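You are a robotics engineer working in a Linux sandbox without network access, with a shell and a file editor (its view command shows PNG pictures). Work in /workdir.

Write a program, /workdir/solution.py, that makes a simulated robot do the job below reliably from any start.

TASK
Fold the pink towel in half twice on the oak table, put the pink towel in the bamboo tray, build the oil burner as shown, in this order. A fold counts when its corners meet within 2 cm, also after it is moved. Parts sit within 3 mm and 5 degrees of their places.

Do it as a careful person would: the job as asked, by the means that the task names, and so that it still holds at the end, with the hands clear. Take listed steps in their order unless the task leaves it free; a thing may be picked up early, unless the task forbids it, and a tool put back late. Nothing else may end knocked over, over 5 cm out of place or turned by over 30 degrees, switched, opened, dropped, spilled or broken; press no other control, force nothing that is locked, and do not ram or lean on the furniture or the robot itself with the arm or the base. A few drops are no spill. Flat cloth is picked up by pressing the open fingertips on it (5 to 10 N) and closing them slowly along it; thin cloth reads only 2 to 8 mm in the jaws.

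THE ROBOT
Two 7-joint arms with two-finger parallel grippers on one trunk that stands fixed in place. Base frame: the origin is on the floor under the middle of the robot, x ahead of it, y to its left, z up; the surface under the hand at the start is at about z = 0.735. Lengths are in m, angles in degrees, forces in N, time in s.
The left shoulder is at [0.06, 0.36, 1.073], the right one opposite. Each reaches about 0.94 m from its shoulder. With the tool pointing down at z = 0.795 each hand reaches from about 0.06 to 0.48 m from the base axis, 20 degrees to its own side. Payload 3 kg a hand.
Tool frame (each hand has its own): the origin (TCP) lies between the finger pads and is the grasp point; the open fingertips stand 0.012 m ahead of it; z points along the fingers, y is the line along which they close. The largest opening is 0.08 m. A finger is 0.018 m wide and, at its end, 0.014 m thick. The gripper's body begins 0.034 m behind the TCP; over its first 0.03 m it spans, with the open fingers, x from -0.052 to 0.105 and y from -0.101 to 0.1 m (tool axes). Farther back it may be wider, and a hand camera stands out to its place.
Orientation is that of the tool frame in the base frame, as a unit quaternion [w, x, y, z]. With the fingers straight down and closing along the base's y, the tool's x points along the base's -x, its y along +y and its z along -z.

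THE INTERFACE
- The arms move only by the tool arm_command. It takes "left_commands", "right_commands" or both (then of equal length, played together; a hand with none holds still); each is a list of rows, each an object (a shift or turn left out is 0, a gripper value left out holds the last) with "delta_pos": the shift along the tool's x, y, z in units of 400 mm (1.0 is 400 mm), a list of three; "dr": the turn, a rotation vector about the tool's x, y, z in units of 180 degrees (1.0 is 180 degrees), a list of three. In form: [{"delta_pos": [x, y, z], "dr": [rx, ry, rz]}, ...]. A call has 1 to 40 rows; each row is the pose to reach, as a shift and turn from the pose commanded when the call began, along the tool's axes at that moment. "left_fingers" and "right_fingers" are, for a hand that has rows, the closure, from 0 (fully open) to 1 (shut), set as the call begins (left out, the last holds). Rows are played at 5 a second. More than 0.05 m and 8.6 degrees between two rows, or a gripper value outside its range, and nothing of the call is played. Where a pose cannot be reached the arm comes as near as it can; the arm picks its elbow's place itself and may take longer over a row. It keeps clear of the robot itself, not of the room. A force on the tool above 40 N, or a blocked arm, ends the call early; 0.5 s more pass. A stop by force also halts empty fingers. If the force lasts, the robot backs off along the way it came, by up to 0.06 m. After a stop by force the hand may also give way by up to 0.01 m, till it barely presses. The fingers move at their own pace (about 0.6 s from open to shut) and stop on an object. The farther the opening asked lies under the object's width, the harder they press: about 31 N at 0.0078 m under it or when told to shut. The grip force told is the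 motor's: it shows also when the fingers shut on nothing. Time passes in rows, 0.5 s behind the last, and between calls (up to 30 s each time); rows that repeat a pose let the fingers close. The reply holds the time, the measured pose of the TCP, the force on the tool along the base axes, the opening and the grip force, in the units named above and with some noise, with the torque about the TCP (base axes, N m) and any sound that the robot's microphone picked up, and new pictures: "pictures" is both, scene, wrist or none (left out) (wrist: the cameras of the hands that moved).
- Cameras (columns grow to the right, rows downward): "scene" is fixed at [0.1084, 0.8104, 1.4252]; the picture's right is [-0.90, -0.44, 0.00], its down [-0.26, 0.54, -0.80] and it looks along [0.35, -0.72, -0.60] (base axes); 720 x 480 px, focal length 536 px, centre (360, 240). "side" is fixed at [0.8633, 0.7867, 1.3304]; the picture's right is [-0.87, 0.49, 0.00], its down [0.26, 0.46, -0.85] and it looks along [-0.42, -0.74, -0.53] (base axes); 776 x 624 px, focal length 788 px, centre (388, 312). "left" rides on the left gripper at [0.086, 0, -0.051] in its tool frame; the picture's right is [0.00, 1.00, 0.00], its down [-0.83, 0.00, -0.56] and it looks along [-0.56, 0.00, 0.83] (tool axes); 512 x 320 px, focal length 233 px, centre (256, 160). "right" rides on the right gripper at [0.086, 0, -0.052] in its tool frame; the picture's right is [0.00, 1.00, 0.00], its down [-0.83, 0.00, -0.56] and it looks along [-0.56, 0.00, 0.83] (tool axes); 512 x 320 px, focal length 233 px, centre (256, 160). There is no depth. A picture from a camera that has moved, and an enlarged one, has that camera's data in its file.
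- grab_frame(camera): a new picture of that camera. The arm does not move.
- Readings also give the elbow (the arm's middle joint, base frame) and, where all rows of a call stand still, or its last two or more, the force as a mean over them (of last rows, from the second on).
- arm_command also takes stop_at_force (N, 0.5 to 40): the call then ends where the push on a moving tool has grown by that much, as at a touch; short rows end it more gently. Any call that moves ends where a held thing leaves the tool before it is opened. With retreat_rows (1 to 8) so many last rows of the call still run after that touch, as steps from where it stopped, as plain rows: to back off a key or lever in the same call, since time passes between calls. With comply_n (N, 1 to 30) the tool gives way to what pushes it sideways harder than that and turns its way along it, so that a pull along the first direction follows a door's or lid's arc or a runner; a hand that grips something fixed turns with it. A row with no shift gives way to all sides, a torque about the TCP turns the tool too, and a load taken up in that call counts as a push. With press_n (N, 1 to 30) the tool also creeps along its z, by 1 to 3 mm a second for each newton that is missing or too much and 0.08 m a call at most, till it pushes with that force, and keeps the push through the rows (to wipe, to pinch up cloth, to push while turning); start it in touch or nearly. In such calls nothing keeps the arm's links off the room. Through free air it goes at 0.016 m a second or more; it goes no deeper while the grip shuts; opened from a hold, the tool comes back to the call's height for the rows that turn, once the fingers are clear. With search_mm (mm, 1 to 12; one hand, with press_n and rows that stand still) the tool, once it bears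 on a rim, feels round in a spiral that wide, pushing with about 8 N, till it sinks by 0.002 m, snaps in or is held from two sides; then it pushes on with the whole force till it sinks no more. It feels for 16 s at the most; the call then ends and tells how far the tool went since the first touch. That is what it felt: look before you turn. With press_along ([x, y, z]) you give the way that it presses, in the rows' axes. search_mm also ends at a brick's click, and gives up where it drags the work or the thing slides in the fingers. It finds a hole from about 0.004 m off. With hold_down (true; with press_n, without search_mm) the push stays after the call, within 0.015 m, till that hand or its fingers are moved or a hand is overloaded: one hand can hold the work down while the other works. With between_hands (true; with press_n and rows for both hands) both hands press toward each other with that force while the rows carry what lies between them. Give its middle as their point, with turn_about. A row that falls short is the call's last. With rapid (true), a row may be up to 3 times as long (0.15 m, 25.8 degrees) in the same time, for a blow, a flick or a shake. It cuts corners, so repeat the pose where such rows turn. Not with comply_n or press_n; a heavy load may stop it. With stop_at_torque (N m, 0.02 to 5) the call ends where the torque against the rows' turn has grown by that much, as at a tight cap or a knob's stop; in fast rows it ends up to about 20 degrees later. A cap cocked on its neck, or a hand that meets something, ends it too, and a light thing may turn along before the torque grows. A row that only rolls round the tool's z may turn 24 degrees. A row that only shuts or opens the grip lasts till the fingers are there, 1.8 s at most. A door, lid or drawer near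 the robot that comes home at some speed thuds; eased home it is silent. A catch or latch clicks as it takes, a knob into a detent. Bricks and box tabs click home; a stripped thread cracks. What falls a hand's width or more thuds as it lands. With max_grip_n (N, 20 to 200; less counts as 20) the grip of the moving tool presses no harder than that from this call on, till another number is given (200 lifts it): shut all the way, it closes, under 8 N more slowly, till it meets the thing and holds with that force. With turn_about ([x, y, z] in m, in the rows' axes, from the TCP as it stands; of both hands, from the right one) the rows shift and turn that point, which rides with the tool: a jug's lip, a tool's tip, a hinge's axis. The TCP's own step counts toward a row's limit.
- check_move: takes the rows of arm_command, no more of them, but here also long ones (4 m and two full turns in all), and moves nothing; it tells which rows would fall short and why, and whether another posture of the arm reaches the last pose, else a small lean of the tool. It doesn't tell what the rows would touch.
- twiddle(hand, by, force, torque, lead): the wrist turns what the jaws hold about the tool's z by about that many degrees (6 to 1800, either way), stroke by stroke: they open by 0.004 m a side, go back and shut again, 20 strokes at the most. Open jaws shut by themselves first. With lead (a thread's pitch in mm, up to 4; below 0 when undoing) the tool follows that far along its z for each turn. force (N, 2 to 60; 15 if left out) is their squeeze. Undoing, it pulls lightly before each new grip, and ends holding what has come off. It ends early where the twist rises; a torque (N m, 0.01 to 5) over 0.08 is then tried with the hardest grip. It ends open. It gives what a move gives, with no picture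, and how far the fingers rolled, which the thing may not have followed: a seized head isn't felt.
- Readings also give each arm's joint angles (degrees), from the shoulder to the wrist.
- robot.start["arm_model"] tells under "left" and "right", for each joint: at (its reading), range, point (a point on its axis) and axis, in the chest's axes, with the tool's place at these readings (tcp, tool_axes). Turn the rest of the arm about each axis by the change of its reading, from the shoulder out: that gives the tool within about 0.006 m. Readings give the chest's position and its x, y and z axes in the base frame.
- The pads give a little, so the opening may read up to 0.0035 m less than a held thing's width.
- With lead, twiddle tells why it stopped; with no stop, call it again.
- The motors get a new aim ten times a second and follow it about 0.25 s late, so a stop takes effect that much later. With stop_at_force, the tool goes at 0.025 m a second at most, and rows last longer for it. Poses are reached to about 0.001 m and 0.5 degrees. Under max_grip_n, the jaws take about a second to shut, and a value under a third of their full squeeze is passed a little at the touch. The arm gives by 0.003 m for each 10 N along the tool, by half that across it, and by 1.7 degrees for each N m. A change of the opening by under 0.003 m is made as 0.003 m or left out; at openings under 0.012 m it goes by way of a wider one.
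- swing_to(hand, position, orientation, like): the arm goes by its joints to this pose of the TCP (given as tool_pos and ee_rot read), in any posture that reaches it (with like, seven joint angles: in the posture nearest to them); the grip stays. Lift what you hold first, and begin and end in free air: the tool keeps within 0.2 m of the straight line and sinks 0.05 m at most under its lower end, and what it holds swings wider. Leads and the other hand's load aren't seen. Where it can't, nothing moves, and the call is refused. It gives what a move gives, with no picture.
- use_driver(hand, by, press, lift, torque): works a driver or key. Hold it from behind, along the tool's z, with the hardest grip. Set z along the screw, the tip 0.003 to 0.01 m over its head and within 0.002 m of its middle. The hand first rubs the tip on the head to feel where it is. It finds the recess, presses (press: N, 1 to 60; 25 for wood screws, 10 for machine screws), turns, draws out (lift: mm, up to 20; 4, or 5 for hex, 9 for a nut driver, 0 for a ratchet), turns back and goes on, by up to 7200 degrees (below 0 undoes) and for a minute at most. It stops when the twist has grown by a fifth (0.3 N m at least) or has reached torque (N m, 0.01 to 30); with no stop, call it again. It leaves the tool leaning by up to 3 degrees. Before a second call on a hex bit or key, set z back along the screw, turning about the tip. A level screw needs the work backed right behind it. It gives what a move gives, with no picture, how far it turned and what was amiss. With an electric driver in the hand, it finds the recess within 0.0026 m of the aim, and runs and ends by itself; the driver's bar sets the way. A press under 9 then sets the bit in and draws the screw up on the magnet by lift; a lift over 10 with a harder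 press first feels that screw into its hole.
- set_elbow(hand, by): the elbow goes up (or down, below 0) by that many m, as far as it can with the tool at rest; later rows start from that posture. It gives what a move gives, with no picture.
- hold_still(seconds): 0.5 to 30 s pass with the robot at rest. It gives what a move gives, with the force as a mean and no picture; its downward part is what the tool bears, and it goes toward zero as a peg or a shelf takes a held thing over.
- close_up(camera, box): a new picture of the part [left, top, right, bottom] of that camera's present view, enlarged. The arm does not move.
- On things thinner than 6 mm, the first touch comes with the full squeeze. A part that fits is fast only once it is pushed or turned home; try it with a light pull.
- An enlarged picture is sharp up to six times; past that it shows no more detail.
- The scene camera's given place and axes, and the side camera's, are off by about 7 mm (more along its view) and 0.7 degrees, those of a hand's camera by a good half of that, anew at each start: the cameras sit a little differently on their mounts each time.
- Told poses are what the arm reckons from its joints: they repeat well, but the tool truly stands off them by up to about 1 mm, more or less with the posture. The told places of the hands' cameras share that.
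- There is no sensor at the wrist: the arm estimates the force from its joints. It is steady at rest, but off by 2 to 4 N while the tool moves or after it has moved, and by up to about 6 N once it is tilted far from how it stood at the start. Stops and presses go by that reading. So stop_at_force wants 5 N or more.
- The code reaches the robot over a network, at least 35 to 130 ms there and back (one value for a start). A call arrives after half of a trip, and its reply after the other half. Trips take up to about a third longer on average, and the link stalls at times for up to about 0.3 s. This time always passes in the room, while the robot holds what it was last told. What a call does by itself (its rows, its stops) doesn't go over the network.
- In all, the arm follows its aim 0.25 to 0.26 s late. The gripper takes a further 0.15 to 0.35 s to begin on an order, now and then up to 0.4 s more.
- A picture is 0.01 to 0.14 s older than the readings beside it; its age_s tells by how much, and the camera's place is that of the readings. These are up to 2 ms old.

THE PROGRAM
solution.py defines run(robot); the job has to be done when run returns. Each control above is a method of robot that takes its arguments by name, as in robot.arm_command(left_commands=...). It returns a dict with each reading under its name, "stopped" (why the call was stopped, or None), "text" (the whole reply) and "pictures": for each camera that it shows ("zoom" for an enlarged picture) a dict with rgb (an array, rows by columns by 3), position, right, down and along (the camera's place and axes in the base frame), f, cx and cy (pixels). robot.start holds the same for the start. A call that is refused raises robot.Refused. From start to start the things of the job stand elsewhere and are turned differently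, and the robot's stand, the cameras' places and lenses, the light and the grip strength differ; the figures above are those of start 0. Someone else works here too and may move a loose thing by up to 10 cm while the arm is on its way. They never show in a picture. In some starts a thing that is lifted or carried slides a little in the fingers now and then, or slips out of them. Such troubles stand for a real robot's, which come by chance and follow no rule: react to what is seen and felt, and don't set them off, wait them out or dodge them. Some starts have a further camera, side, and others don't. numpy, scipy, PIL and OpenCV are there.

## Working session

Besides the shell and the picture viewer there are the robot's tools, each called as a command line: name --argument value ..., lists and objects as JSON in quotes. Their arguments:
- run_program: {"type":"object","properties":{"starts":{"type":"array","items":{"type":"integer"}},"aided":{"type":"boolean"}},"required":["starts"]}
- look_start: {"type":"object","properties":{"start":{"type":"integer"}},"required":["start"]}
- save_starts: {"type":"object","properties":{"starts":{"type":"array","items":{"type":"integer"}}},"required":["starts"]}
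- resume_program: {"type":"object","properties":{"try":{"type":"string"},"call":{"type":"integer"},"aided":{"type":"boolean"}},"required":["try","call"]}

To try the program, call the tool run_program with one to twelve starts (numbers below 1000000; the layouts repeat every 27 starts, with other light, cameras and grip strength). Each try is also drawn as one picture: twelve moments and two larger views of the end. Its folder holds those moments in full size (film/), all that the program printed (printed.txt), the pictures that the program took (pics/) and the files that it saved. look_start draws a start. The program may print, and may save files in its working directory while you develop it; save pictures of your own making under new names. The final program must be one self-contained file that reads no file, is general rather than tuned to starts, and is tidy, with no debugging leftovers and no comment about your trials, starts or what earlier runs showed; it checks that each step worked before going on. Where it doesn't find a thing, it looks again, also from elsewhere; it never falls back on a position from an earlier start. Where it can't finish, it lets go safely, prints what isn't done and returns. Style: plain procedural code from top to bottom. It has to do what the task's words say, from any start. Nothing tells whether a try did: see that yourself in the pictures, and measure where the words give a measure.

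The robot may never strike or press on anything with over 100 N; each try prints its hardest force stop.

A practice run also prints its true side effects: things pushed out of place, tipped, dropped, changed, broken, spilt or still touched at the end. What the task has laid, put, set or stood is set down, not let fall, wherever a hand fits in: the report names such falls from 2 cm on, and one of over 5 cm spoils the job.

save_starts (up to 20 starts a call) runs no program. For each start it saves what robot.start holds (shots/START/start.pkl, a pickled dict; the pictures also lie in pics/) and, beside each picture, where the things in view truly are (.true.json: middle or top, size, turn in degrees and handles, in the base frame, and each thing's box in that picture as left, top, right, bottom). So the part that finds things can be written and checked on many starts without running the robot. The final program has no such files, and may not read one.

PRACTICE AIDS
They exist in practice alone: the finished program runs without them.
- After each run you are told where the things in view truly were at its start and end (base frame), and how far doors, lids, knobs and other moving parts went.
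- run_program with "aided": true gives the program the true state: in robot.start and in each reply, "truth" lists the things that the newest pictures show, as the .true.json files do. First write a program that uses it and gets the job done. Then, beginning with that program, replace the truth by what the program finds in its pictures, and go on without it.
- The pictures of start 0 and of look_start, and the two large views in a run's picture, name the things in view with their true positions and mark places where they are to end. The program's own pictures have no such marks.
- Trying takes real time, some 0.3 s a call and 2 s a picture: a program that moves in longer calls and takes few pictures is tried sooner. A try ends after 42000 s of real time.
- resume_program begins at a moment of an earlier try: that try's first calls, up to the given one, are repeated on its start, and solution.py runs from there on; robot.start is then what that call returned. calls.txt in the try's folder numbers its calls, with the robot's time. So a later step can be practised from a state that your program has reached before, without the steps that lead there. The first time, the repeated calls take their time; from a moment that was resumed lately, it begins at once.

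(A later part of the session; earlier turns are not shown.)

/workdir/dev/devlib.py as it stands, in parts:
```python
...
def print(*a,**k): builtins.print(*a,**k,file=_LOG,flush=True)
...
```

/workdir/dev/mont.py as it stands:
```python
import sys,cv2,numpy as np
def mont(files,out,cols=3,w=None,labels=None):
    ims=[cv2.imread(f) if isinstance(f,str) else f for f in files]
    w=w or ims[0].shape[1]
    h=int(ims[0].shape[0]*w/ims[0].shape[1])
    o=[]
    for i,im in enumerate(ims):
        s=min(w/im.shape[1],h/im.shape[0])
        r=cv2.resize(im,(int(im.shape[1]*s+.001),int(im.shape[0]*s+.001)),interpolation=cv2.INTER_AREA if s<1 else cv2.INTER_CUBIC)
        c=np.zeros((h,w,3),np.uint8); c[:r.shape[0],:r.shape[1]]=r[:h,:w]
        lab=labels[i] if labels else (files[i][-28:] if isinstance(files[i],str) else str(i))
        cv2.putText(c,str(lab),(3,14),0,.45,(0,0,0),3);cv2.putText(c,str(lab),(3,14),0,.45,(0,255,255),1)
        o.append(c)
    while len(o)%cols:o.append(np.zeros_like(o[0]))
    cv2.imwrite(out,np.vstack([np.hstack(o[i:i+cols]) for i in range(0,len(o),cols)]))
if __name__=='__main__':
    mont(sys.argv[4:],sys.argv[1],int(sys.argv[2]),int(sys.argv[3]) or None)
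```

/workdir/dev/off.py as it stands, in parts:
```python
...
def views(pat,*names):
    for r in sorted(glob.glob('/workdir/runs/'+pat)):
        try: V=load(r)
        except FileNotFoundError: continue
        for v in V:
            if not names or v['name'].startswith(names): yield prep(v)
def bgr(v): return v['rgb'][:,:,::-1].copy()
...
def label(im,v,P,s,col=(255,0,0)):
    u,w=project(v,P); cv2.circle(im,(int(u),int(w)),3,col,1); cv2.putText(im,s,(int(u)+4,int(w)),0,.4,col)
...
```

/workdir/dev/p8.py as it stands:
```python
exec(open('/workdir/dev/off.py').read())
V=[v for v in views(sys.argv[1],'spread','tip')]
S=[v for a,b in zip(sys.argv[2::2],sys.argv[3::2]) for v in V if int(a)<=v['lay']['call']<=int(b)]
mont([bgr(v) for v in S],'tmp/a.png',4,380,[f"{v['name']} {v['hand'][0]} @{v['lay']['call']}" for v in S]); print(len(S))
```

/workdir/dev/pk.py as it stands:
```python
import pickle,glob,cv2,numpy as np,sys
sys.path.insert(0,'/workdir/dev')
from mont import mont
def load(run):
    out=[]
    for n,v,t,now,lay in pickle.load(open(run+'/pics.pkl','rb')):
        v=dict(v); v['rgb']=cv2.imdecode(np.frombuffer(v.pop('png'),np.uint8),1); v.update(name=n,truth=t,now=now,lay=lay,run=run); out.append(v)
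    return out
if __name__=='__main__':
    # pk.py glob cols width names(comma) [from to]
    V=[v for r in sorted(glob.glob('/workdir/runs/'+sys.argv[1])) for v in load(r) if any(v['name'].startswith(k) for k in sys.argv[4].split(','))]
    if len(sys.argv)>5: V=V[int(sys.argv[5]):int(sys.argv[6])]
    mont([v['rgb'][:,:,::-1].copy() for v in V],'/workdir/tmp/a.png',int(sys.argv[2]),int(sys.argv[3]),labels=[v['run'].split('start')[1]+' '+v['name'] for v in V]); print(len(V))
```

View /workdir/tmp/a.png

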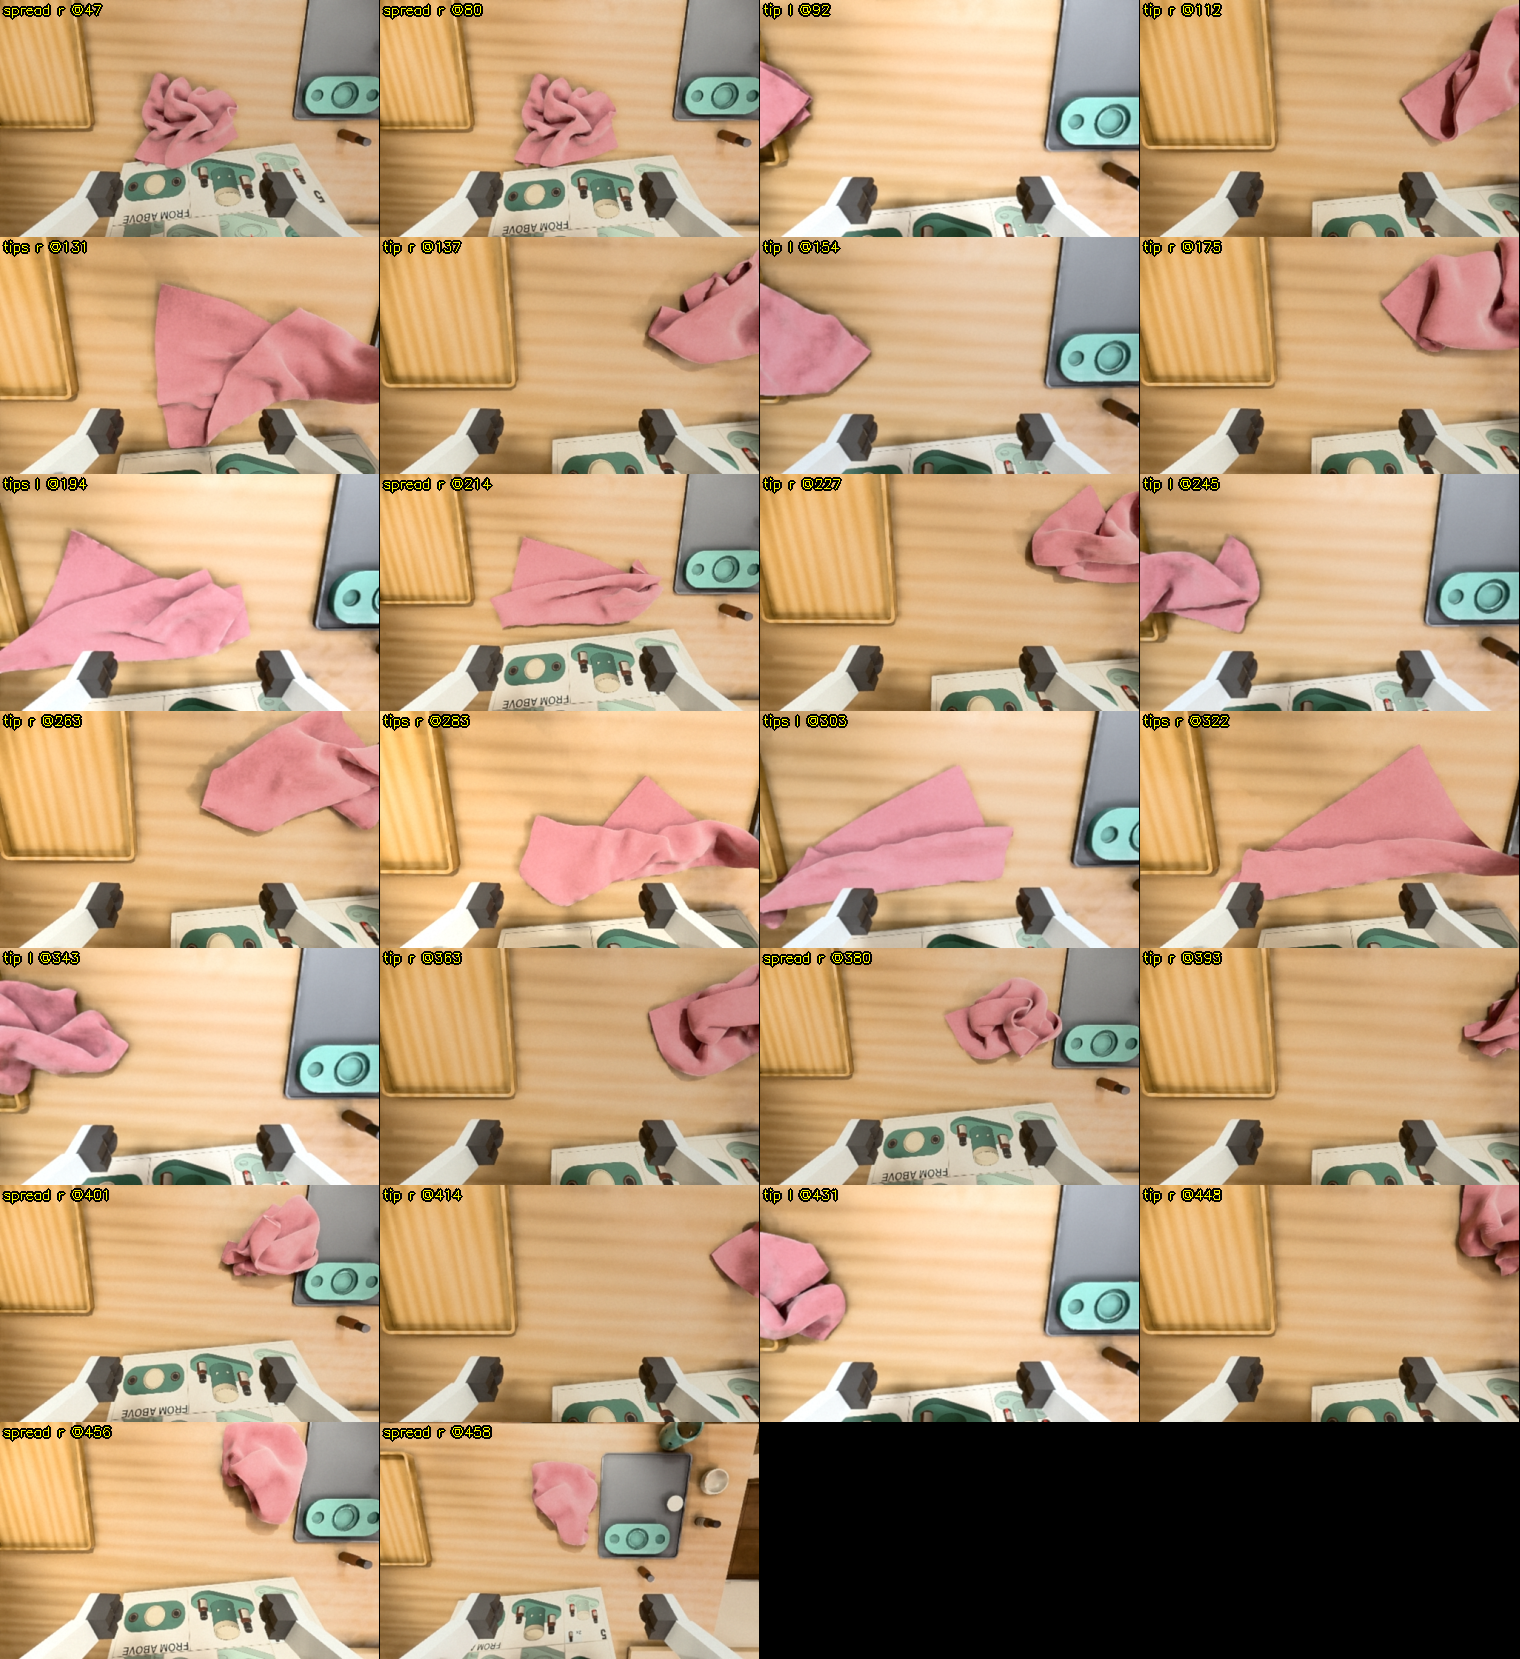

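```bash
cd /workdir && python3 dev/p8.py '080_start127' 78 535
```

```text
27
```

View /workdir/tmp/a.png

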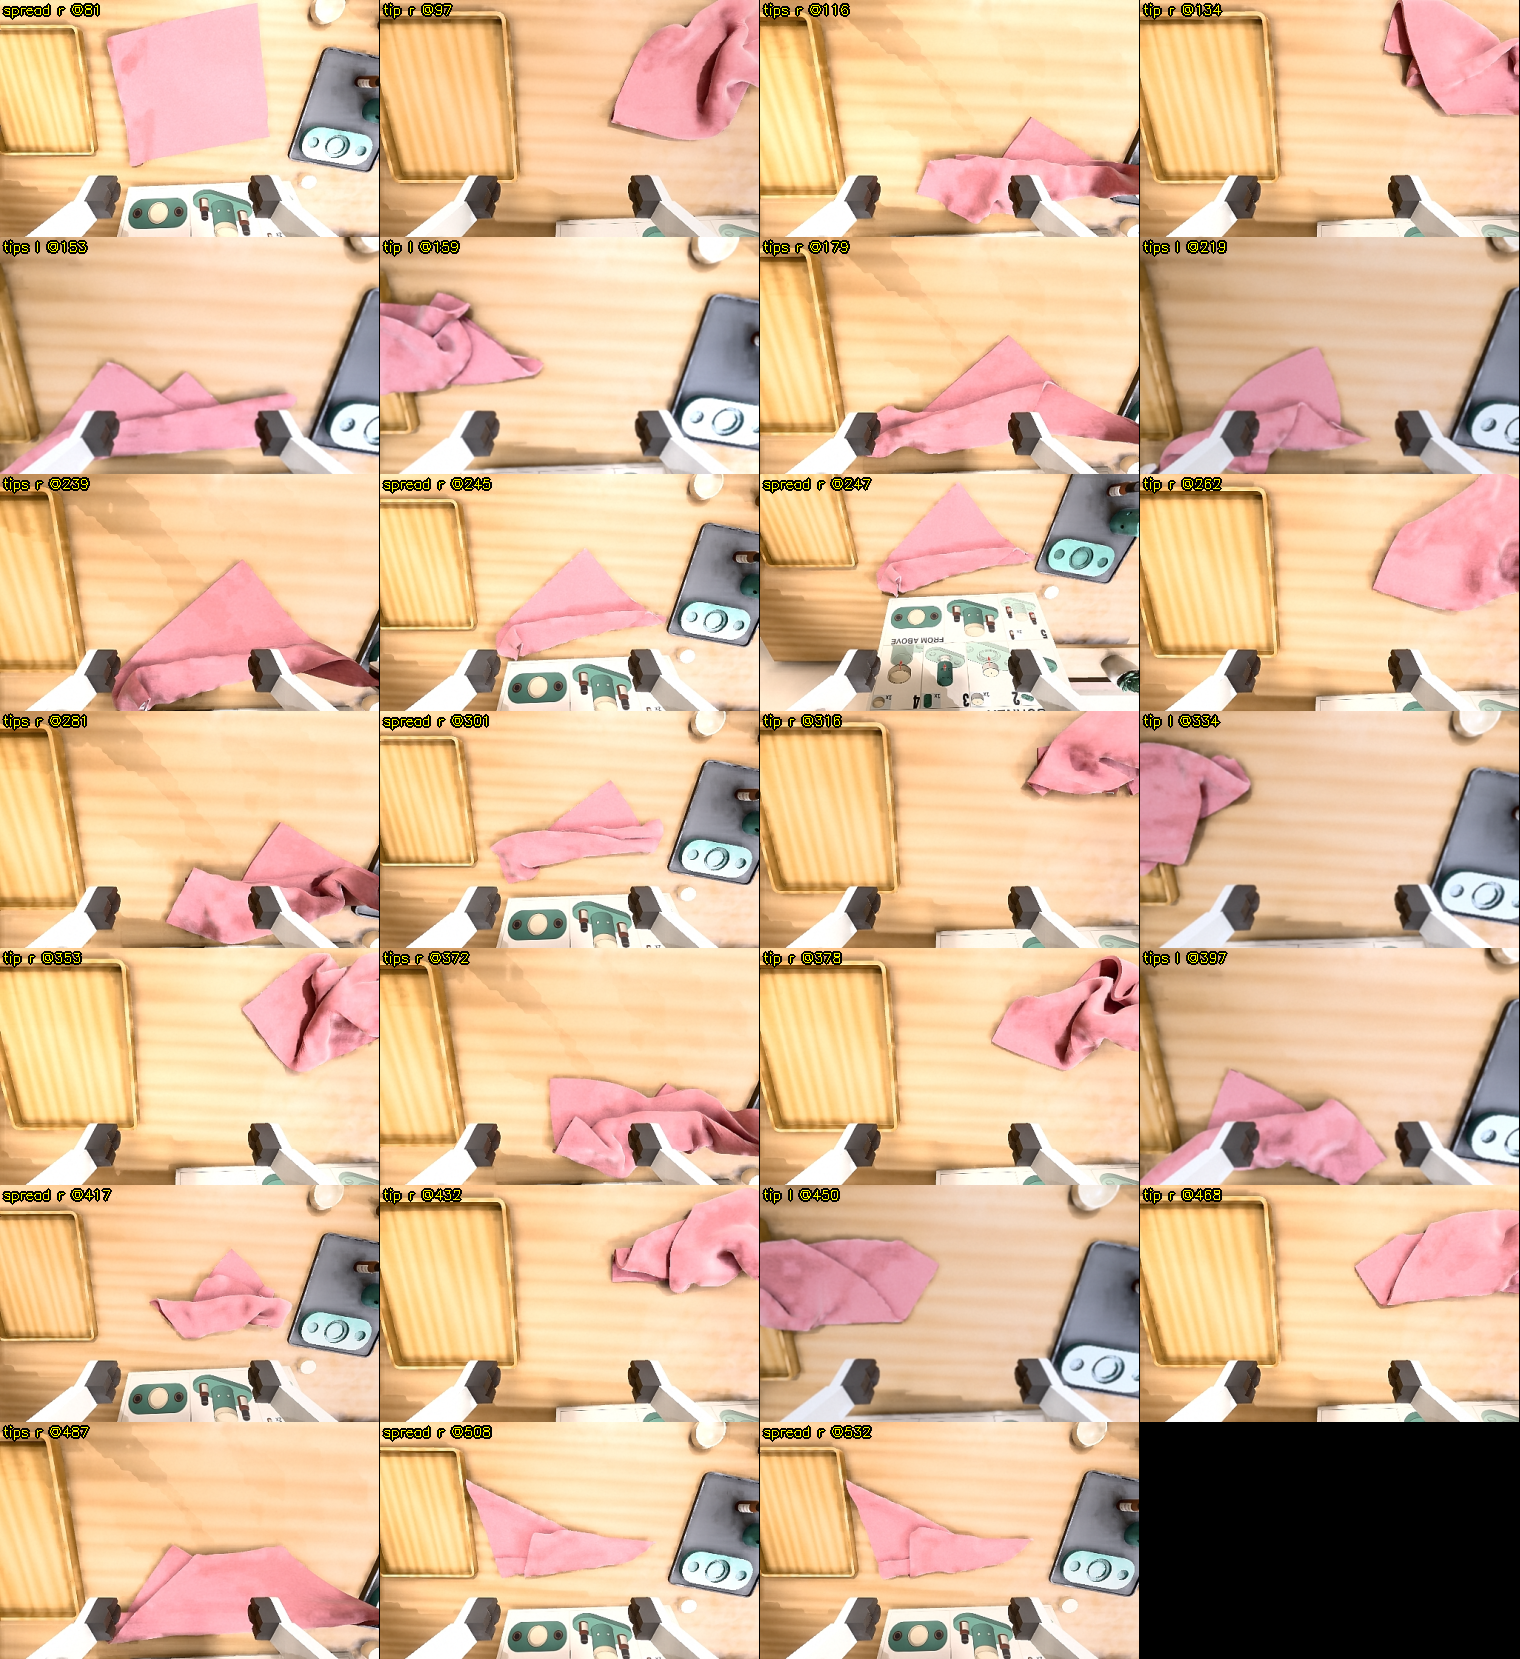

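```bash
cd /workdir && cat dev/off.py; cat src/c_see.py; sed -n 1,200p src/d_fit.py | grep -n "^def \|\"\"\"" 
```

```text
# offline access to the solution's parts
import sys,glob; sys.path.insert(0,'/workdir/dev')
from pk import load
from mont import mont
from layouts import LAYOUTS
for f in sorted(glob.glob('/workdir/src/[a-e]_*.py')): exec(compile(open(f).read(),f,'exec'))
def mm(v): return ','.join(f'{x*1000:.0f}' for x in v)
def mm1(v): return ','.join(f'{x*1000:.1f}' for x in v)
KIND={'unlit tealight':'tealight','burner chimney':'chimney','oil dish':'dish','geranium oil bottle':'bottle'}
def prep(v):
    h=v['hand']; state['now']=v['now']
    if 'tool' not in v: v['tool']=pose(h); v['gap']=gap(h)
    for k in('position','right','down','along'): v[k]=np.array(v[k],float)
    L=LAYOUTS[v['lay']['n']]; b=[t for t in L if t['name']=='bamboo tray'][0]; b=np.array(b.get('top') or b['centre'])
    world.update(bamboo=(at(b,.755),0),front=b[0]-.2,middle=b[1]+.345); return v
def views(pat,*names):
    for r in sorted(glob.glob('/workdir/runs/'+pat)):
        try: V=load(r)
        except FileNotFoundError: continue
        for v in V:
            if not names or v['name'].startswith(names): yield prep(v)
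def bgr(v): return v['rgb'][:,:,::-1].copy()
def draw(im,v,P,col=(255,0,0),closed=True):
    cv2.polylines(im,[((project(v,P)-.5)*16).round().astype(np.int32)],closed,col,1,cv2.LINE_AA,4)
def label(im,v,P,s,col=(255,0,0)):
    u,w=project(v,P); cv2.circle(im,(int(u),int(w)),3,col,1); cv2.putText(im,s,(int(u)+4,int(w)),0,.4,col)
def tag(v): return v['run'].split('/')[-1].replace('_start','/')+' '+v['name']

def true_of(v,name):
    return [t for t in LAYOUTS[v['lay']['n']] if t['name']==name]
_M={}
def calibrated(V):
    out=[]
    for v in V:
        k=(v['run'],v['hand'])
        if k not in _M:
            m,q=fit_mount({k:x for k,x in v.items() if k!='gap'},v['gap']); _M[k]=m
            if q<.4: print('weak mount',k,q)
        out.append(mounted(v,v['tool'],_M[k]))
    return out
# ---------------------------------------------------------------- cameras

def project(view, points):
    d = np.asarray(points, float) - view['position']
    depth = np.maximum(d @ view['along'], 1e-3)
    return np.stack([view['cx'] + view['f'] * (d @ view['right']) / depth,
                     view['cy'] + view['f'] * (d @ view['down']) / depth], -1)


def rays(view, pixels):
    pixels = np.asarray(pixels, float)
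    return (view['along'] + (pixels[..., :1] - view['cx']) / view['f'] * view['right']
            + (pixels[..., 1:] - view['cy']) / view['f'] * view['down'])


def locate(view, pixels, z):
    """Where the rays through these pixels meet the level z."""
    ray = rays(view, pixels)
    return view['position'] + ray * (z - view['position'][2]) / np.minimum(ray[..., 2:], -1e-3)


def sample(image, pixels):
    """The image's values at pixels (any shape by 2); NaN outside it."""
    flat = np.asarray(pixels, np.float32).reshape(-1, 2) - 0.5
    count = len(flat)
    grid = np.pad(flat, ((0, -count % 512), (0, 0))).reshape(-1, 512, 2)
    values = cv2.remap(image, grid, None, cv2.INTER_LINEAR, borderValue=(np.nan,) * 4)
    return values.reshape(-1, *image.shape[2:])[:count].reshape(*np.shape(pixels)[:-1], *image.shape[2:])


def fill_hull(mask, view, points):
    cv2.fillConvexPoly(mask, cv2.convexHull(project(view, points).round().astype(np.int32)), 1)


def finger_mask(view):
    """The pixels that the fingers hide."""
    p, R = view['tool']
    mask = np.zeros(view['rgb'].shape[:2], np.uint8)
    for side in (-1, 1):
        corners = [(x * wide, side * (view['gap'] / 2 + y), z) for z, wide, thick in ((0.013, 0.0105, 0.0155), (-0.04, 0.014, 0.03))
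                   for x in (-1, 1) for y in (-0.0015, thick)]
        fill_hull(mask, view, p + np.array(corners) @ R.T)
    return mask > 0


def on_table(points, margin=0.0):
    depth, across = points[..., 0] - world['front'], points[..., 1] - world['middle']
    return (depth > margin) & (depth < 0.68 - margin) & (np.abs(across) < 0.6 - margin)


def pixel_grid(view):
    rows, columns = view['rgb'].shape[:2]
    return np.stack(np.meshgrid(np.arange(columns) + 0.5, np.arange(rows) + 0.5), -1)


# ---------------------------------------------------------------- seeing the towel

def pinkness(view):
    """How pink each pixel is; more is made of it where glare has washed the colour out."""
    r, g, b = cv2.split(cv2.GaussianBlur(view['rgb'].astype(np.float32), (0, 0), 0.8))
    glare = np.clip((r - 248) / 6, 0, 1) * np.clip((g - 185) / 35, 0, 1)
    return (1 + glare) * (r - g - np.maximum(1.3 * (g - b), 0.6 * (b - g))) / (r + 30)


def towel_mask(view):
    pink = pinkness(view)
    pink[~on_table(locate(view, pixel_grid(view), TABLE), -0.05)] = -1
    core = ndimage.binary_opening(pink > max(0.09, 0.55 * ndimage.minimum_filter(pink, 11).max()), iterations=2)
    if not core.any():
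        return core
    labels, count = ndimage.label(ndimage.binary_opening(pink > 0.45 * np.median(pink[core])))
    body = ndimage.binary_fill_holes(labels == 1 + np.argmax(ndimage.sum(core, labels, range(1, count + 1))))
    level = ndimage.maximum_filter(ndimage.median_filter(pink, 3), 7) / 2 - 0.04
    return ndimage.binary_erosion(body, iterations=2) | ndimage.binary_dilation(body, iterations=2) & (pink > level)


def towel_outline(view, z=TABLE + 0.003):
    """The towel's outline, counter-clockwise in steps of 2 mm, or None; also whether all of it is in view."""
    mask = towel_mask(view)
    if mask.sum() < 300:
        return None, False
    hidden = finger_mask(view)
    hidden[[0, -1]] = hidden[:, [0, -1]] = True
    whole = not (ndimage.binary_dilation(mask, iterations=2) & hidden).any()
    fine = cv2.resize(cv2.GaussianBlur(mask.astype(np.float32), (0, 0), 0.7), None, fx=3, fy=3) > 0.45
    contour = max(cv2.findContours(fine.astype(np.uint8), cv2.RETR_EXTERNAL, cv2.CHAIN_APPROX_NONE)[0], key=len)
    points = locate(view, (contour[:, 0] + 0.5) / 3, z)
    points = ndimage.uniform_filter1d(points, 7, axis=0, mode='wrap')
    if signed_area(points) < 0:
        points = points[::-1]
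    run = np.r_[0, np.cumsum(np.linalg.norm(np.diff(points, axis=0), axis=1))]
    steps = np.arange(0, run[-1], 0.002)
    return np.stack([np.interp(steps, run, points[:, k]) for k in range(3)], 1), whole


def signed_area(points):
    x, y = points[:, 0], points[:, 1]
    return float(x @ np.roll(y, -1) - y @ np.roll(x, -1)) / 2


def turning(edge, reach):
    """By how many degrees an outline turns left at each point, seen over this many steps to either side."""
    a, b = edge - np.roll(edge, reach, 0), np.roll(edge, -reach, 0) - edge
    return np.degrees(np.arctan2(a[:, 0] * b[:, 1] - a[:, 1] * b[:, 0], (a * b).sum(1)))


def outline_corners(edge):
    """Convex corners of an outline as (index, how much like a corner of flat cloth it is)."""
    near, far = turning(edge, 5), turning(edge, 16)
    peaks = np.nonzero((near + far == ndimage.maximum_filter1d(near + far, 31, mode='wrap')) & (far > 40))[0]
    return [(i, min(near[i], far[i], 80) / 80 - max(0, abs(near[i] - far[i]) - 12) / 80 - max(0, far[i] - 110) / 60) for i in peaks]


def corner_at(edge, index):
    """The tip of a corner, where its two sides meet, and the directions of the next side and the one before."""
    sides = [edge[(index + way * np.arange(3, 18)) % len(edge)] for way in (1, -1)]
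    ahead, behind = (unit(side[8:].mean(0) - side[:7].mean(0)) for side in sides)
    middles = [side.mean(0) for side in sides]
    run = np.linalg.lstsq(np.stack([ahead, -behind], 1), middles[1] - middles[0], rcond=None)[0][0]
    tip = middles[0] + run * ahead
    return (tip if apart(tip, edge[index]) < 0.008 else edge[index]), ahead, behind


def corner_near(edge, guess, reach):
    """The outline's corner that is nearest to a guess, or None."""
    corners = [] if edge is None else [index for index, _ in outline_corners(edge) if apart(edge[index], guess) < reach]
    return corner_at(edge, min(corners, key=lambda index: apart(edge[index], guess))) if corners else None


def box_of(edge):
    """The smallest rectangle round an outline (corners from the near right on), its sides and how full it is."""
    corners = cv2.boxPoints(cv2.minAreaRect(edge[:, :2].astype(np.float32) * 1000)) / 1000
    corners = np.array(sorted((at(p, TABLE) for p in corners), key=lambda p: bearing(p - at(corners.mean(0), TABLE))))
    sides = sorted(apart(corners[1], corners[k]) for k in (0, 2))
    return corners, sides[::-1], signed_area(edge) / np.prod(sides)


def hem_pairs(edge):
    """Pairs of corners that may end one hem, the likeliest first, as (score, first index, second index)."""
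    corners, pairs = outline_corners(edge), []
    for i, first in corners:
        for j, second in corners:
            run = np.roll(edge, -i, 0)[:(j - i) % len(edge) + 1]
            length = apart(edge[i], edge[j])
            if 0.15 < length < 0.42:
                bulge = np.abs(np.cross(run - edge[i], unit(edge[j] - edge[i]))[:, 2]).max()
                detour = len(run) * 0.002 / length - 1
                across = abs(edge[i, 1] - edge[j, 1])
                pairs.append((first + second + 2 * length + 4 * across - 12 * bulge - 2 * detour, i, j))
    return sorted(pairs, reverse=True)


3:def channel(view, weights):
4:    """A mix of the colours, smoothed a little."""
8:def circle(centre, radius, count=40):
9:    """Points of a level circle and its direction at each; a radius under 0 makes it a hole."""
14:def line(a, b, count=12):
18:def joined(*curves):
22:def rounded(centre, yaw, length, width, radius):
23:    """The outline of a level rectangle with round corners."""
33:def cylinder(foot, radius, low, high, eye):
34:    """What is seen of an upright cylinder: the near arc of its foot, its two sides and its top."""
43:def tones(view):
44:    """The picture on a log scale, with NaN where the fingers or parts in the way hide it."""
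55:def edge_score(view, image, edges, span, shifts=ORIGIN):
56:    """How well the picture's edges follow the curves (0 to 1), for each shift of them."""
67:def shift_grid(reach, rise=0.0):
72:def climb(score, start, steps):
73:    """The parameters near start with the best score, and that score."""
79:def fit_shape(view, shape, place, reach, yaws=(0,)):
80:    """Fit shape(place, yaw) to a picture, within reach of a place. Returns the place, the yaw and the score."""
89:def part_edges(kind, foot, eye):
99:def fit_part(view, kind, foot, reach):
104:def base_edges(centre, yaw):
109:def pad_edges(opening):
110:    """The outlines of the two dark finger pads in the tool frame."""
116:def mounted(picture, tool, mount):
117:    """The picture of a hand's camera, placed by the tool's pose and the camera's mount (x, y, z, roll)."""
124:def fit_mount(picture, opening):
125:    """Where the camera sits on its hand, from the place of the finger pads in its picture, and the fit's score."""
135:def table_map(z):
140:def hidden_mask(view):
141:    """The pixels that show the fingers or the leaflet."""
151:def from_above(views, weights, z):
152:    """A colour mix of each view as a map of the level z; NaN where the view shows nothing of it."""
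157:def seen_mean(maps):
161:def match(maps, shape, yaws=(0,)):
162:    """For each place on the map, how well the maps fall across the outline shape(yaw), and the best yaw."""
176:def find_shape(views, weights, z, shape, yaws=(0,), margin=0.0):
177:    """The place, yaw and score of the best match of a level outline, with its middle this far from the table's edges."""
186:def table_edges(yaw):
187:    """The table's front edge and the near halves of its sides, round the middle of the front edge."""
192:def leaflet_edge(yaw):
196:def tray_edges(yaw):
200:def bamboo_edges(yaw):
```

```bash
cd /workdir && cat > dev/r1.py <<'E'
# list of find_hem steps with truth
import sys,glob,re
def steps(pat):
    out=[]
    for r in sorted(glob.glob('/workdir/runs/'+pat)):
        err={'l':None,'r':None}; gp={'l':0,'r':0}; last=None; T=None; cur=None
        for l in open(r+'/log.txt'):
            if m:=re.search(r'@(\d+) t=\S+ spread: open (\S+)',l):
                if cur: cur['out']+=' S'+m[2]; cur=None
                err={'l':None,'r':None}
            if m:=re.search(r'tips (\w):(\S+) (\S+)',l):
                cur=dict(run=r,hand=m[1],sc=m[2],te=m[3],err=dict(err),gp=dict(gp),T=T,call=call,out=''); out.append(cur)
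            if m:=re.search(r'@(\d+) one (\w) \S+ dir \S+ true (\d+)',l):
                err[m[2]]=int(m[3]); last=m[2]
                if cur: cur['out']+=f' {m[2]}({m[3]})' if int(m[1])-cur['call']<12 else ' ..'
            if (m:=re.search(r'(bite|gather) gap (\S+)',l)) and last: gp[last]=float(m[2])
            if m:=re.search(r'@(\d+) taut (\d+)',l):
                T=int(m[2]); call=int(m[1])
                if cur:
                    cur['out']+=f' T{T}'
                    if not 325<T<395: cur=None
    return out
if __name__=='__main__':
    for s in steps(sys.argv[1]): print(s['run'][-3:],s['call'],'held',s['err']['l'],s['err']['r'],'g',s['gp']['l'],s['gp']['r'],'T',s['T'],s['hand'],s['sc'],s['te'],'->',s['out'][:40])
E
python3 dev/r1.py '080*'
```

```text
108 202 held 3 43 g 4.1 4.8 T 467 r 0.07,0.57 1,1 ->  r(1) T360 S0.37
108 368 held 12 1 g 3.0 4.1 T 479 l 0.02,0.02 2,2 ->  l(5) T479
108 386 held 5 1 g 4.8 4.1 T 479 r 0.07,0.81 2,0 ->  r(2) T356 S0.71
108 556 held 3 36 g 4.8 6.3 T 472 r 0.11,0.74 1,1 ->  r(1) T354 S0.7
108 765 held 2 1 g 5.6 6.3 T 439 r 0.22,0.86 2,105 ->  r(107) T332 S0.46
108 859 held 3 5 g 4.1 4.4 T 479 r 0.04,0.81 2,1 ->  r(1) T353 S0.76
109 83 held 3 29 g 4.5 10.8 T 480 r 0.08,0.65 2,1 ->  r(1) T357 S0.99
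117 107 held None 5 g 0 2.8 T 480 r 0.45,0.27 1,2 ->  .. T480
117 132 held None 3 g 0 4.4 T 480 l 0.47,0.12 1,1 ->  l(2) T370 S0.81
120 84 held 1 2 g 4.0 4.6 T 479 l 0.88,0.09 1,2 ->  l(1) T360 S0.8
120 227 held 4 20 g 4.4 3.8 T 479 r 0.12,0.81 1,1 ->  r(2) T349 S0.97
120 355 held 36 40 g 5.9 4.4 T 478 l 0.30,-0.05 3,2 ->  l(0) T376 S0.38
120 444 held 53 4 g 2.9 4.0 T 444 l 0.88,0.25 1,1 ->  l(2) T349 S0.34
120 499 held 44 3 g 7.6 4.4 T 479 r 0.91,0.44 37,12 ->  .. T479
120 524 held 44 1 g 7.6 5.0 T 479 l 0.80,-0.00 10,3 ->  .. T479
120 551 held 2 1 g 7.6 5.0 T 479 r 0.59,0.28 3,2 ->  .. T481
120 578 held 2 2 g 7.6 5.0 T 481 l 0.36,0.18 2,1 ->  l(1) T355 S0.71
122 94 held 1 3 g 4.2 3.9 T 480 l 0.81,0.06 2,4 ->  l(1) T356 S0.77
122 280 held 2 36 g 3.9 3.6 T 479 l 0.73,0.07 86,1 ->  l(87) T416
122 335 held 1 4 g 5.7 4.2 T 480 r 0.05,0.54 6,5 ->  r(3) T344 S0.85
122 456 held 1 38 g 6.2 4.4 T 480 l 0.77,0.05 1,0 ->  l(1) T334 S0.73
122 528 held 1 68 g 3.6 3.6 T 471 l 0.48,0.03 4,1 ->  l(1) T303
122 704 held 19 43 g 4.2 4.7 T 467 r 0.03,0.41 85,66 ->  r(66) T290
122 794 held 36 3 g 7.3 3.4 T 480 l 0.77,0.13 2,1 ->  l(2) T354 S0.8
122 983 held 2 48 g 6.5 3.9 T 479 l 0.76,0.05 1,2 ->  l(1) T381 S0.8
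127 108 held 53 23 g 3.8 5.7 T 479 r 0.08,0.64 1,44 ->  r(49) T479
127 145 held 53 3 g 3.8 6.1 T 480 l 0.16,0.42 1,5 ->  .. T479
127 171 held 6 3 g 3.8 6.1 T 479 r 0.50,0.59 1,109 ->  r(104) T420
127 210 held 6 104 g 3.8 3.8 T 420 l 0.65,0.05 11,1 ->  l(15) T419
127 230 held 15 104 g 3.8 3.8 T 419 r 0.07,0.00 158,2 ->  S0.46
127 273 held 52 59 g 4.6 7.2 T 458 r 0.06,0.30 1,23 ->  r(25) T355 S0.39
127 364 held 47 2 g 7.6 4.6 T 478 r 0.26,0.24 2,1 ->  .. T479
127 389 held 47 4 g 7.6 4.6 T 479 l 0.55,0.09 40,0 ->  l(43) T385 S0.29
127 479 held 2 3 g 6.8 4.2 T 480 r 0.08,0.13 93,1 ->  r(2) T351 S0.39
127 558 held 4 66 g 3.4 4.6 T 478 r 0.88,0.06 3,1 ->  .. T479
127 588 held 4 2 g 3.4 3.8 T 479 l 0.81,0.05 1,1 ->  l(2) T363 S0.79
127 730 held 71 35 g 4.6 6.1 T 438 l 0.81,0.87 1,107 ->  .. T314
127 773 held 3 2 g 4.6 6.5 T 480 r 0.13,0.74 2,53 ->  r(51) T478
127 791 held 3 51 g 4.6 4.9 T 478 l 0.85,0.14 7,2 ->  l(7) T480
127 809 held 7 51 g 4.6 4.9 T 480 r 0.14,0.46 1,22 ->  r(25) T456
127 828 held 7 25 g 4.6 8.7 T 456 l 0.05,0.74 1,3 ->  S0.41
127 867 held 1 51 g 4.9 4.6 T 479 r 0.12,0.82 2,56 ->  r(56) T432
127 885 held 1 56 g 4.9 5.3 T 432 l 0.47,0.09 2,1 ->  l(2) T468
127 903 held 2 56 g 3.8 5.3 T 468 r 0.12,0.62 0,44 ->  r(40) T479
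127 921 held 2 40 g 3.8 5.3 T 479 l 0.40,0.09 1,3 ->  l(2) T375 S0.7
127 1042 held 2 58 g 4.2 6.1 T 448 r 0.36,0.10 1,5 -> 
130 175 held 3 1 g 4.1 4.4 T 479 r 0.84,0.06 2,1 ->  .. T480
130 199 held 3 2 g 4.1 4.1 T 480 l 0.85,0.06 3,3 ->  l(3) T350 S0.81
132 123 held 1 3 g 11.3 4.6 T 444 r 0.53,0.37 39,1 ->  .. .. .. T456
132 186 held 35 2 g 7.9 4.3 T 456 l 0.87,0.41 19,6 ->  l(20) T363 S0.46
132 275 held 3 62 g 4.6 7.7 T 479 r 0.23,0.51 2,34 ->  r(39) T428
132 294 held 3 39 g 4.6 8.6 T 428 l 0.77,0.03 12,1 ->  l(16) T423
132 314 held 16 39 g 5.0 8.6 T 423 r 0.14,0.70 3,43 ->  r(48) T399
132 520 held 39 62 g 10.8 8.2 T 433 l 0.82,-0.04 3,3 ->  l(2) T472
132 539 held 2 62 g 2.9 8.2 T 472 r 0.11,-0.01 3,74 ->  .. T430
132 563 held 2 1 g 2.9 4.1 T 430 l 0.06,0.82 1,5 ->  .. T480
132 662 held 2 2 g 4.8 5.0 T 480 r 0.81,0.05 3,2 ->  .. T445
132 686 held 2 49 g 4.8 6.2 T 445 l 0.84,0.04 2,3 ->  l(1) T288
132 722 held 1 52 g 3.8 7.4 T 478 r 0.08,0.35 3,7 ->  r(7) T395
132 836 held 40 49 g 4.3 7.4 T 439 r 0.17,0.51 3,51 ->  r(48) T361 S0.39
132 888 held 2 54 g 6.2 2.9 T 429 l 0.82,0.08 3,2 ->  l(1) T335 S0.77
132 1037 held 2 5 g 4.8 6.0 T 480 l 0.85,0.06 2,2 ->  l(1) T340
133 67 held 64 6 g 3.0 2.9 T 437 r 0.67,0.00 4,4 ->  .. T435
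133 94 held 64 4 g 3.0 2.6 T 435 l 0.44,-0.22 3,4 ->  l(3) T479
133 112 held 3 4 g 4.6 2.6 T 479 r 0.11,0.74 3,22 ->  .. T479
133 139 held 3 4 g 4.6 4.5 T 479 l 0.05,0.73 2,3 ->  .. T479
133 222 held 19 5 g 6.6 5.1 T 480 l 0.07,0.70 1,2 ->  .. T478
133 249 held 4 5 g 4.6 5.1 T 478 r 0.04,0.65 2,3 ->  r(1) T354 S0.75
```

```bash
cd /workdir && cat > dev/r2.py <<'E'
exec(open('/workdir/dev/off.py').read())
from r1 import steps
S=steps(sys.argv[1]); ims=[]; labs=[]
by={}
for v in views(sys.argv[1],'tips'): by.setdefault(v['run'],[]).append(v)
for s in S:
    e=[int(x) for x in s['te'].split(',')]
    if eval(sys.argv[2]):
        v=min((v for v in by[s['run']] if v['lay']['call']>s['call']),key=lambda v:v['lay']['call'])
        im=bgr(v); t=[x for x in v['truth'] if x['name']=='pink towel']
        for k,c in enumerate(t[0]['own_corners']): label(im,v,np.array(c),str(k))
        ims.append(im); labs.append(f"{s['run'][-3:]}@{s['call']} {s['hand']} {s['err']['l']},{s['err']['r']} T{s['T']}>{s['out'][:18]}")
mont(ims,'tmp/a.png',4,380,labs); print(len(ims))
E
python3 dev/r2.py '080*' "max(e)>15"
```

```text
22
```

View /workdir/tmp/a.png

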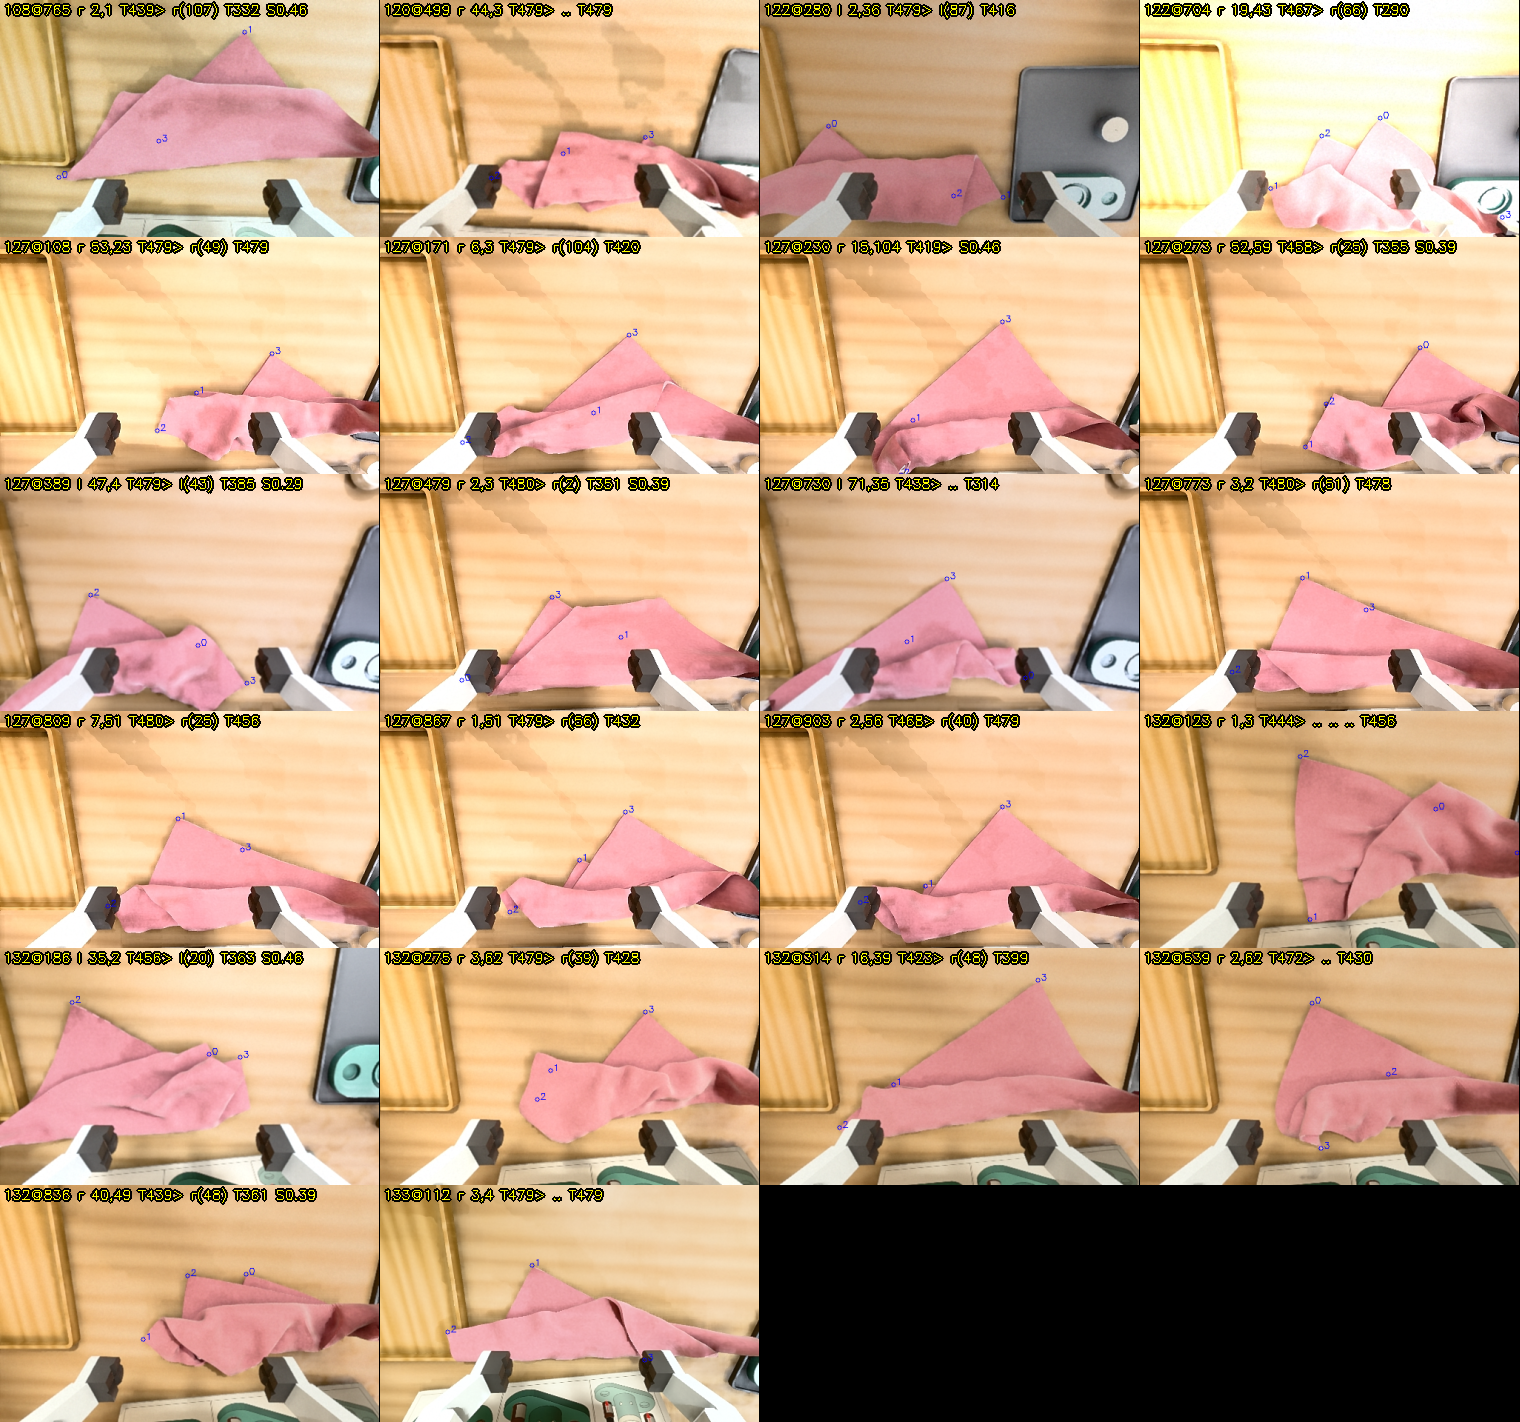

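```bash
cd /workdir && cat > dev/r3.py <<'E'
exec(open('/workdir/dev/off.py').read())
ims=[];labs=[]
for spec in sys.argv[1:]:
    run,calls=spec.split(':'); V=list(views('080_start'+run))
    for c in calls.split(','):
        v=min(V,key=lambda v:abs((v['lay']['call'] or 0)-int(c))); im=bgr(v); t=[x for x in v['truth'] if x['name']=='pink towel']
        for k,p in enumerate(t[0]['own_corners'] if t else []): label(im,v,np.array(p),str(k))
        ims.append(im); labs.append(f"{run} {v['name']} @{v['lay']['call']}")
mont(ims,'tmp/a.png',3,500,labs)
E
python3 dev/r3.py 122:122,484,823,431 132:918,975 130:100 127:995 132:47; grep -n -A22 "^@122 t" runs/080_start122/log.txt | cut -c1-200
```

```text
15:@122 t=244.2 spread: open 0.77 203,193 214,-179 43,-204 18,181
16-  hem 2.95 23,179 46,-214 len 393 q 0.00 0.00 QP
17-  l shift -5,2 (0.7)    l [25, 23, -7, 151, -89, 0, 17] @133 edge gap 6.2 z 754
18-  r shift 170,31 (3.1)   @141 one r 174,-89 dir 142 true 4
19-  r shift -45,28 (3.8)   unwind l [-36, 18, 49, 96, -14, 73, 17]     to l [9, 12, -2, 97, 0, 71, 7]
20-@154 t=318.0 spread: open 0.34 129,203 170,-89 63,103 112,47
21-  @154 one l 74,27 dir 0 true 43
22-@162 gather gap 3.9 z 756
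23-@173 t=363.4 spread: open 0.25 58,89 48,122 41,244 53,154
24-  @173 one l 65,128 dir 0 true 18
25-@181 gather gap 3.4 z 758
26-  @183 MISS 1.2 4,2,-1
27-  @190 one r 107,-4 dir 77 true 34
28-  r shift -0,0 (1.2) @198 bite gap 10.1 z 754
29-  @204 one l 148,-48 dir -97 true 45
30-  l shift -1,-0 (1.1) @211 bite gap 4.4 z 755
31-  @214 taut 370 gaps 4.2,8.6
32-  @222 one r 160,-47 dir 90 true 18
33-  r shift -18,70 (3.4)   [@225 left hand out of reach, approached as far as the arm can: row 11 (row 11: the arm would meet the other arm; short by 0.012 m and 0.0 degrees)]
34-  @225 MISS 4.3 -2,16,5
35-  [@227 left hand out of reach, approached as far as the arm can: row 2 (row 2: the arm would meet the other arm; short by 0.018 m and 0.0 degrees)]
36-  @227 MISS 16.3 -1,2,-65
37-  [@228 left hand out of reach, approached as far as the arm can: row 1 (row 1: the arm would meet the other arm; short by 0.036 m and 0.0 degrees)]
```

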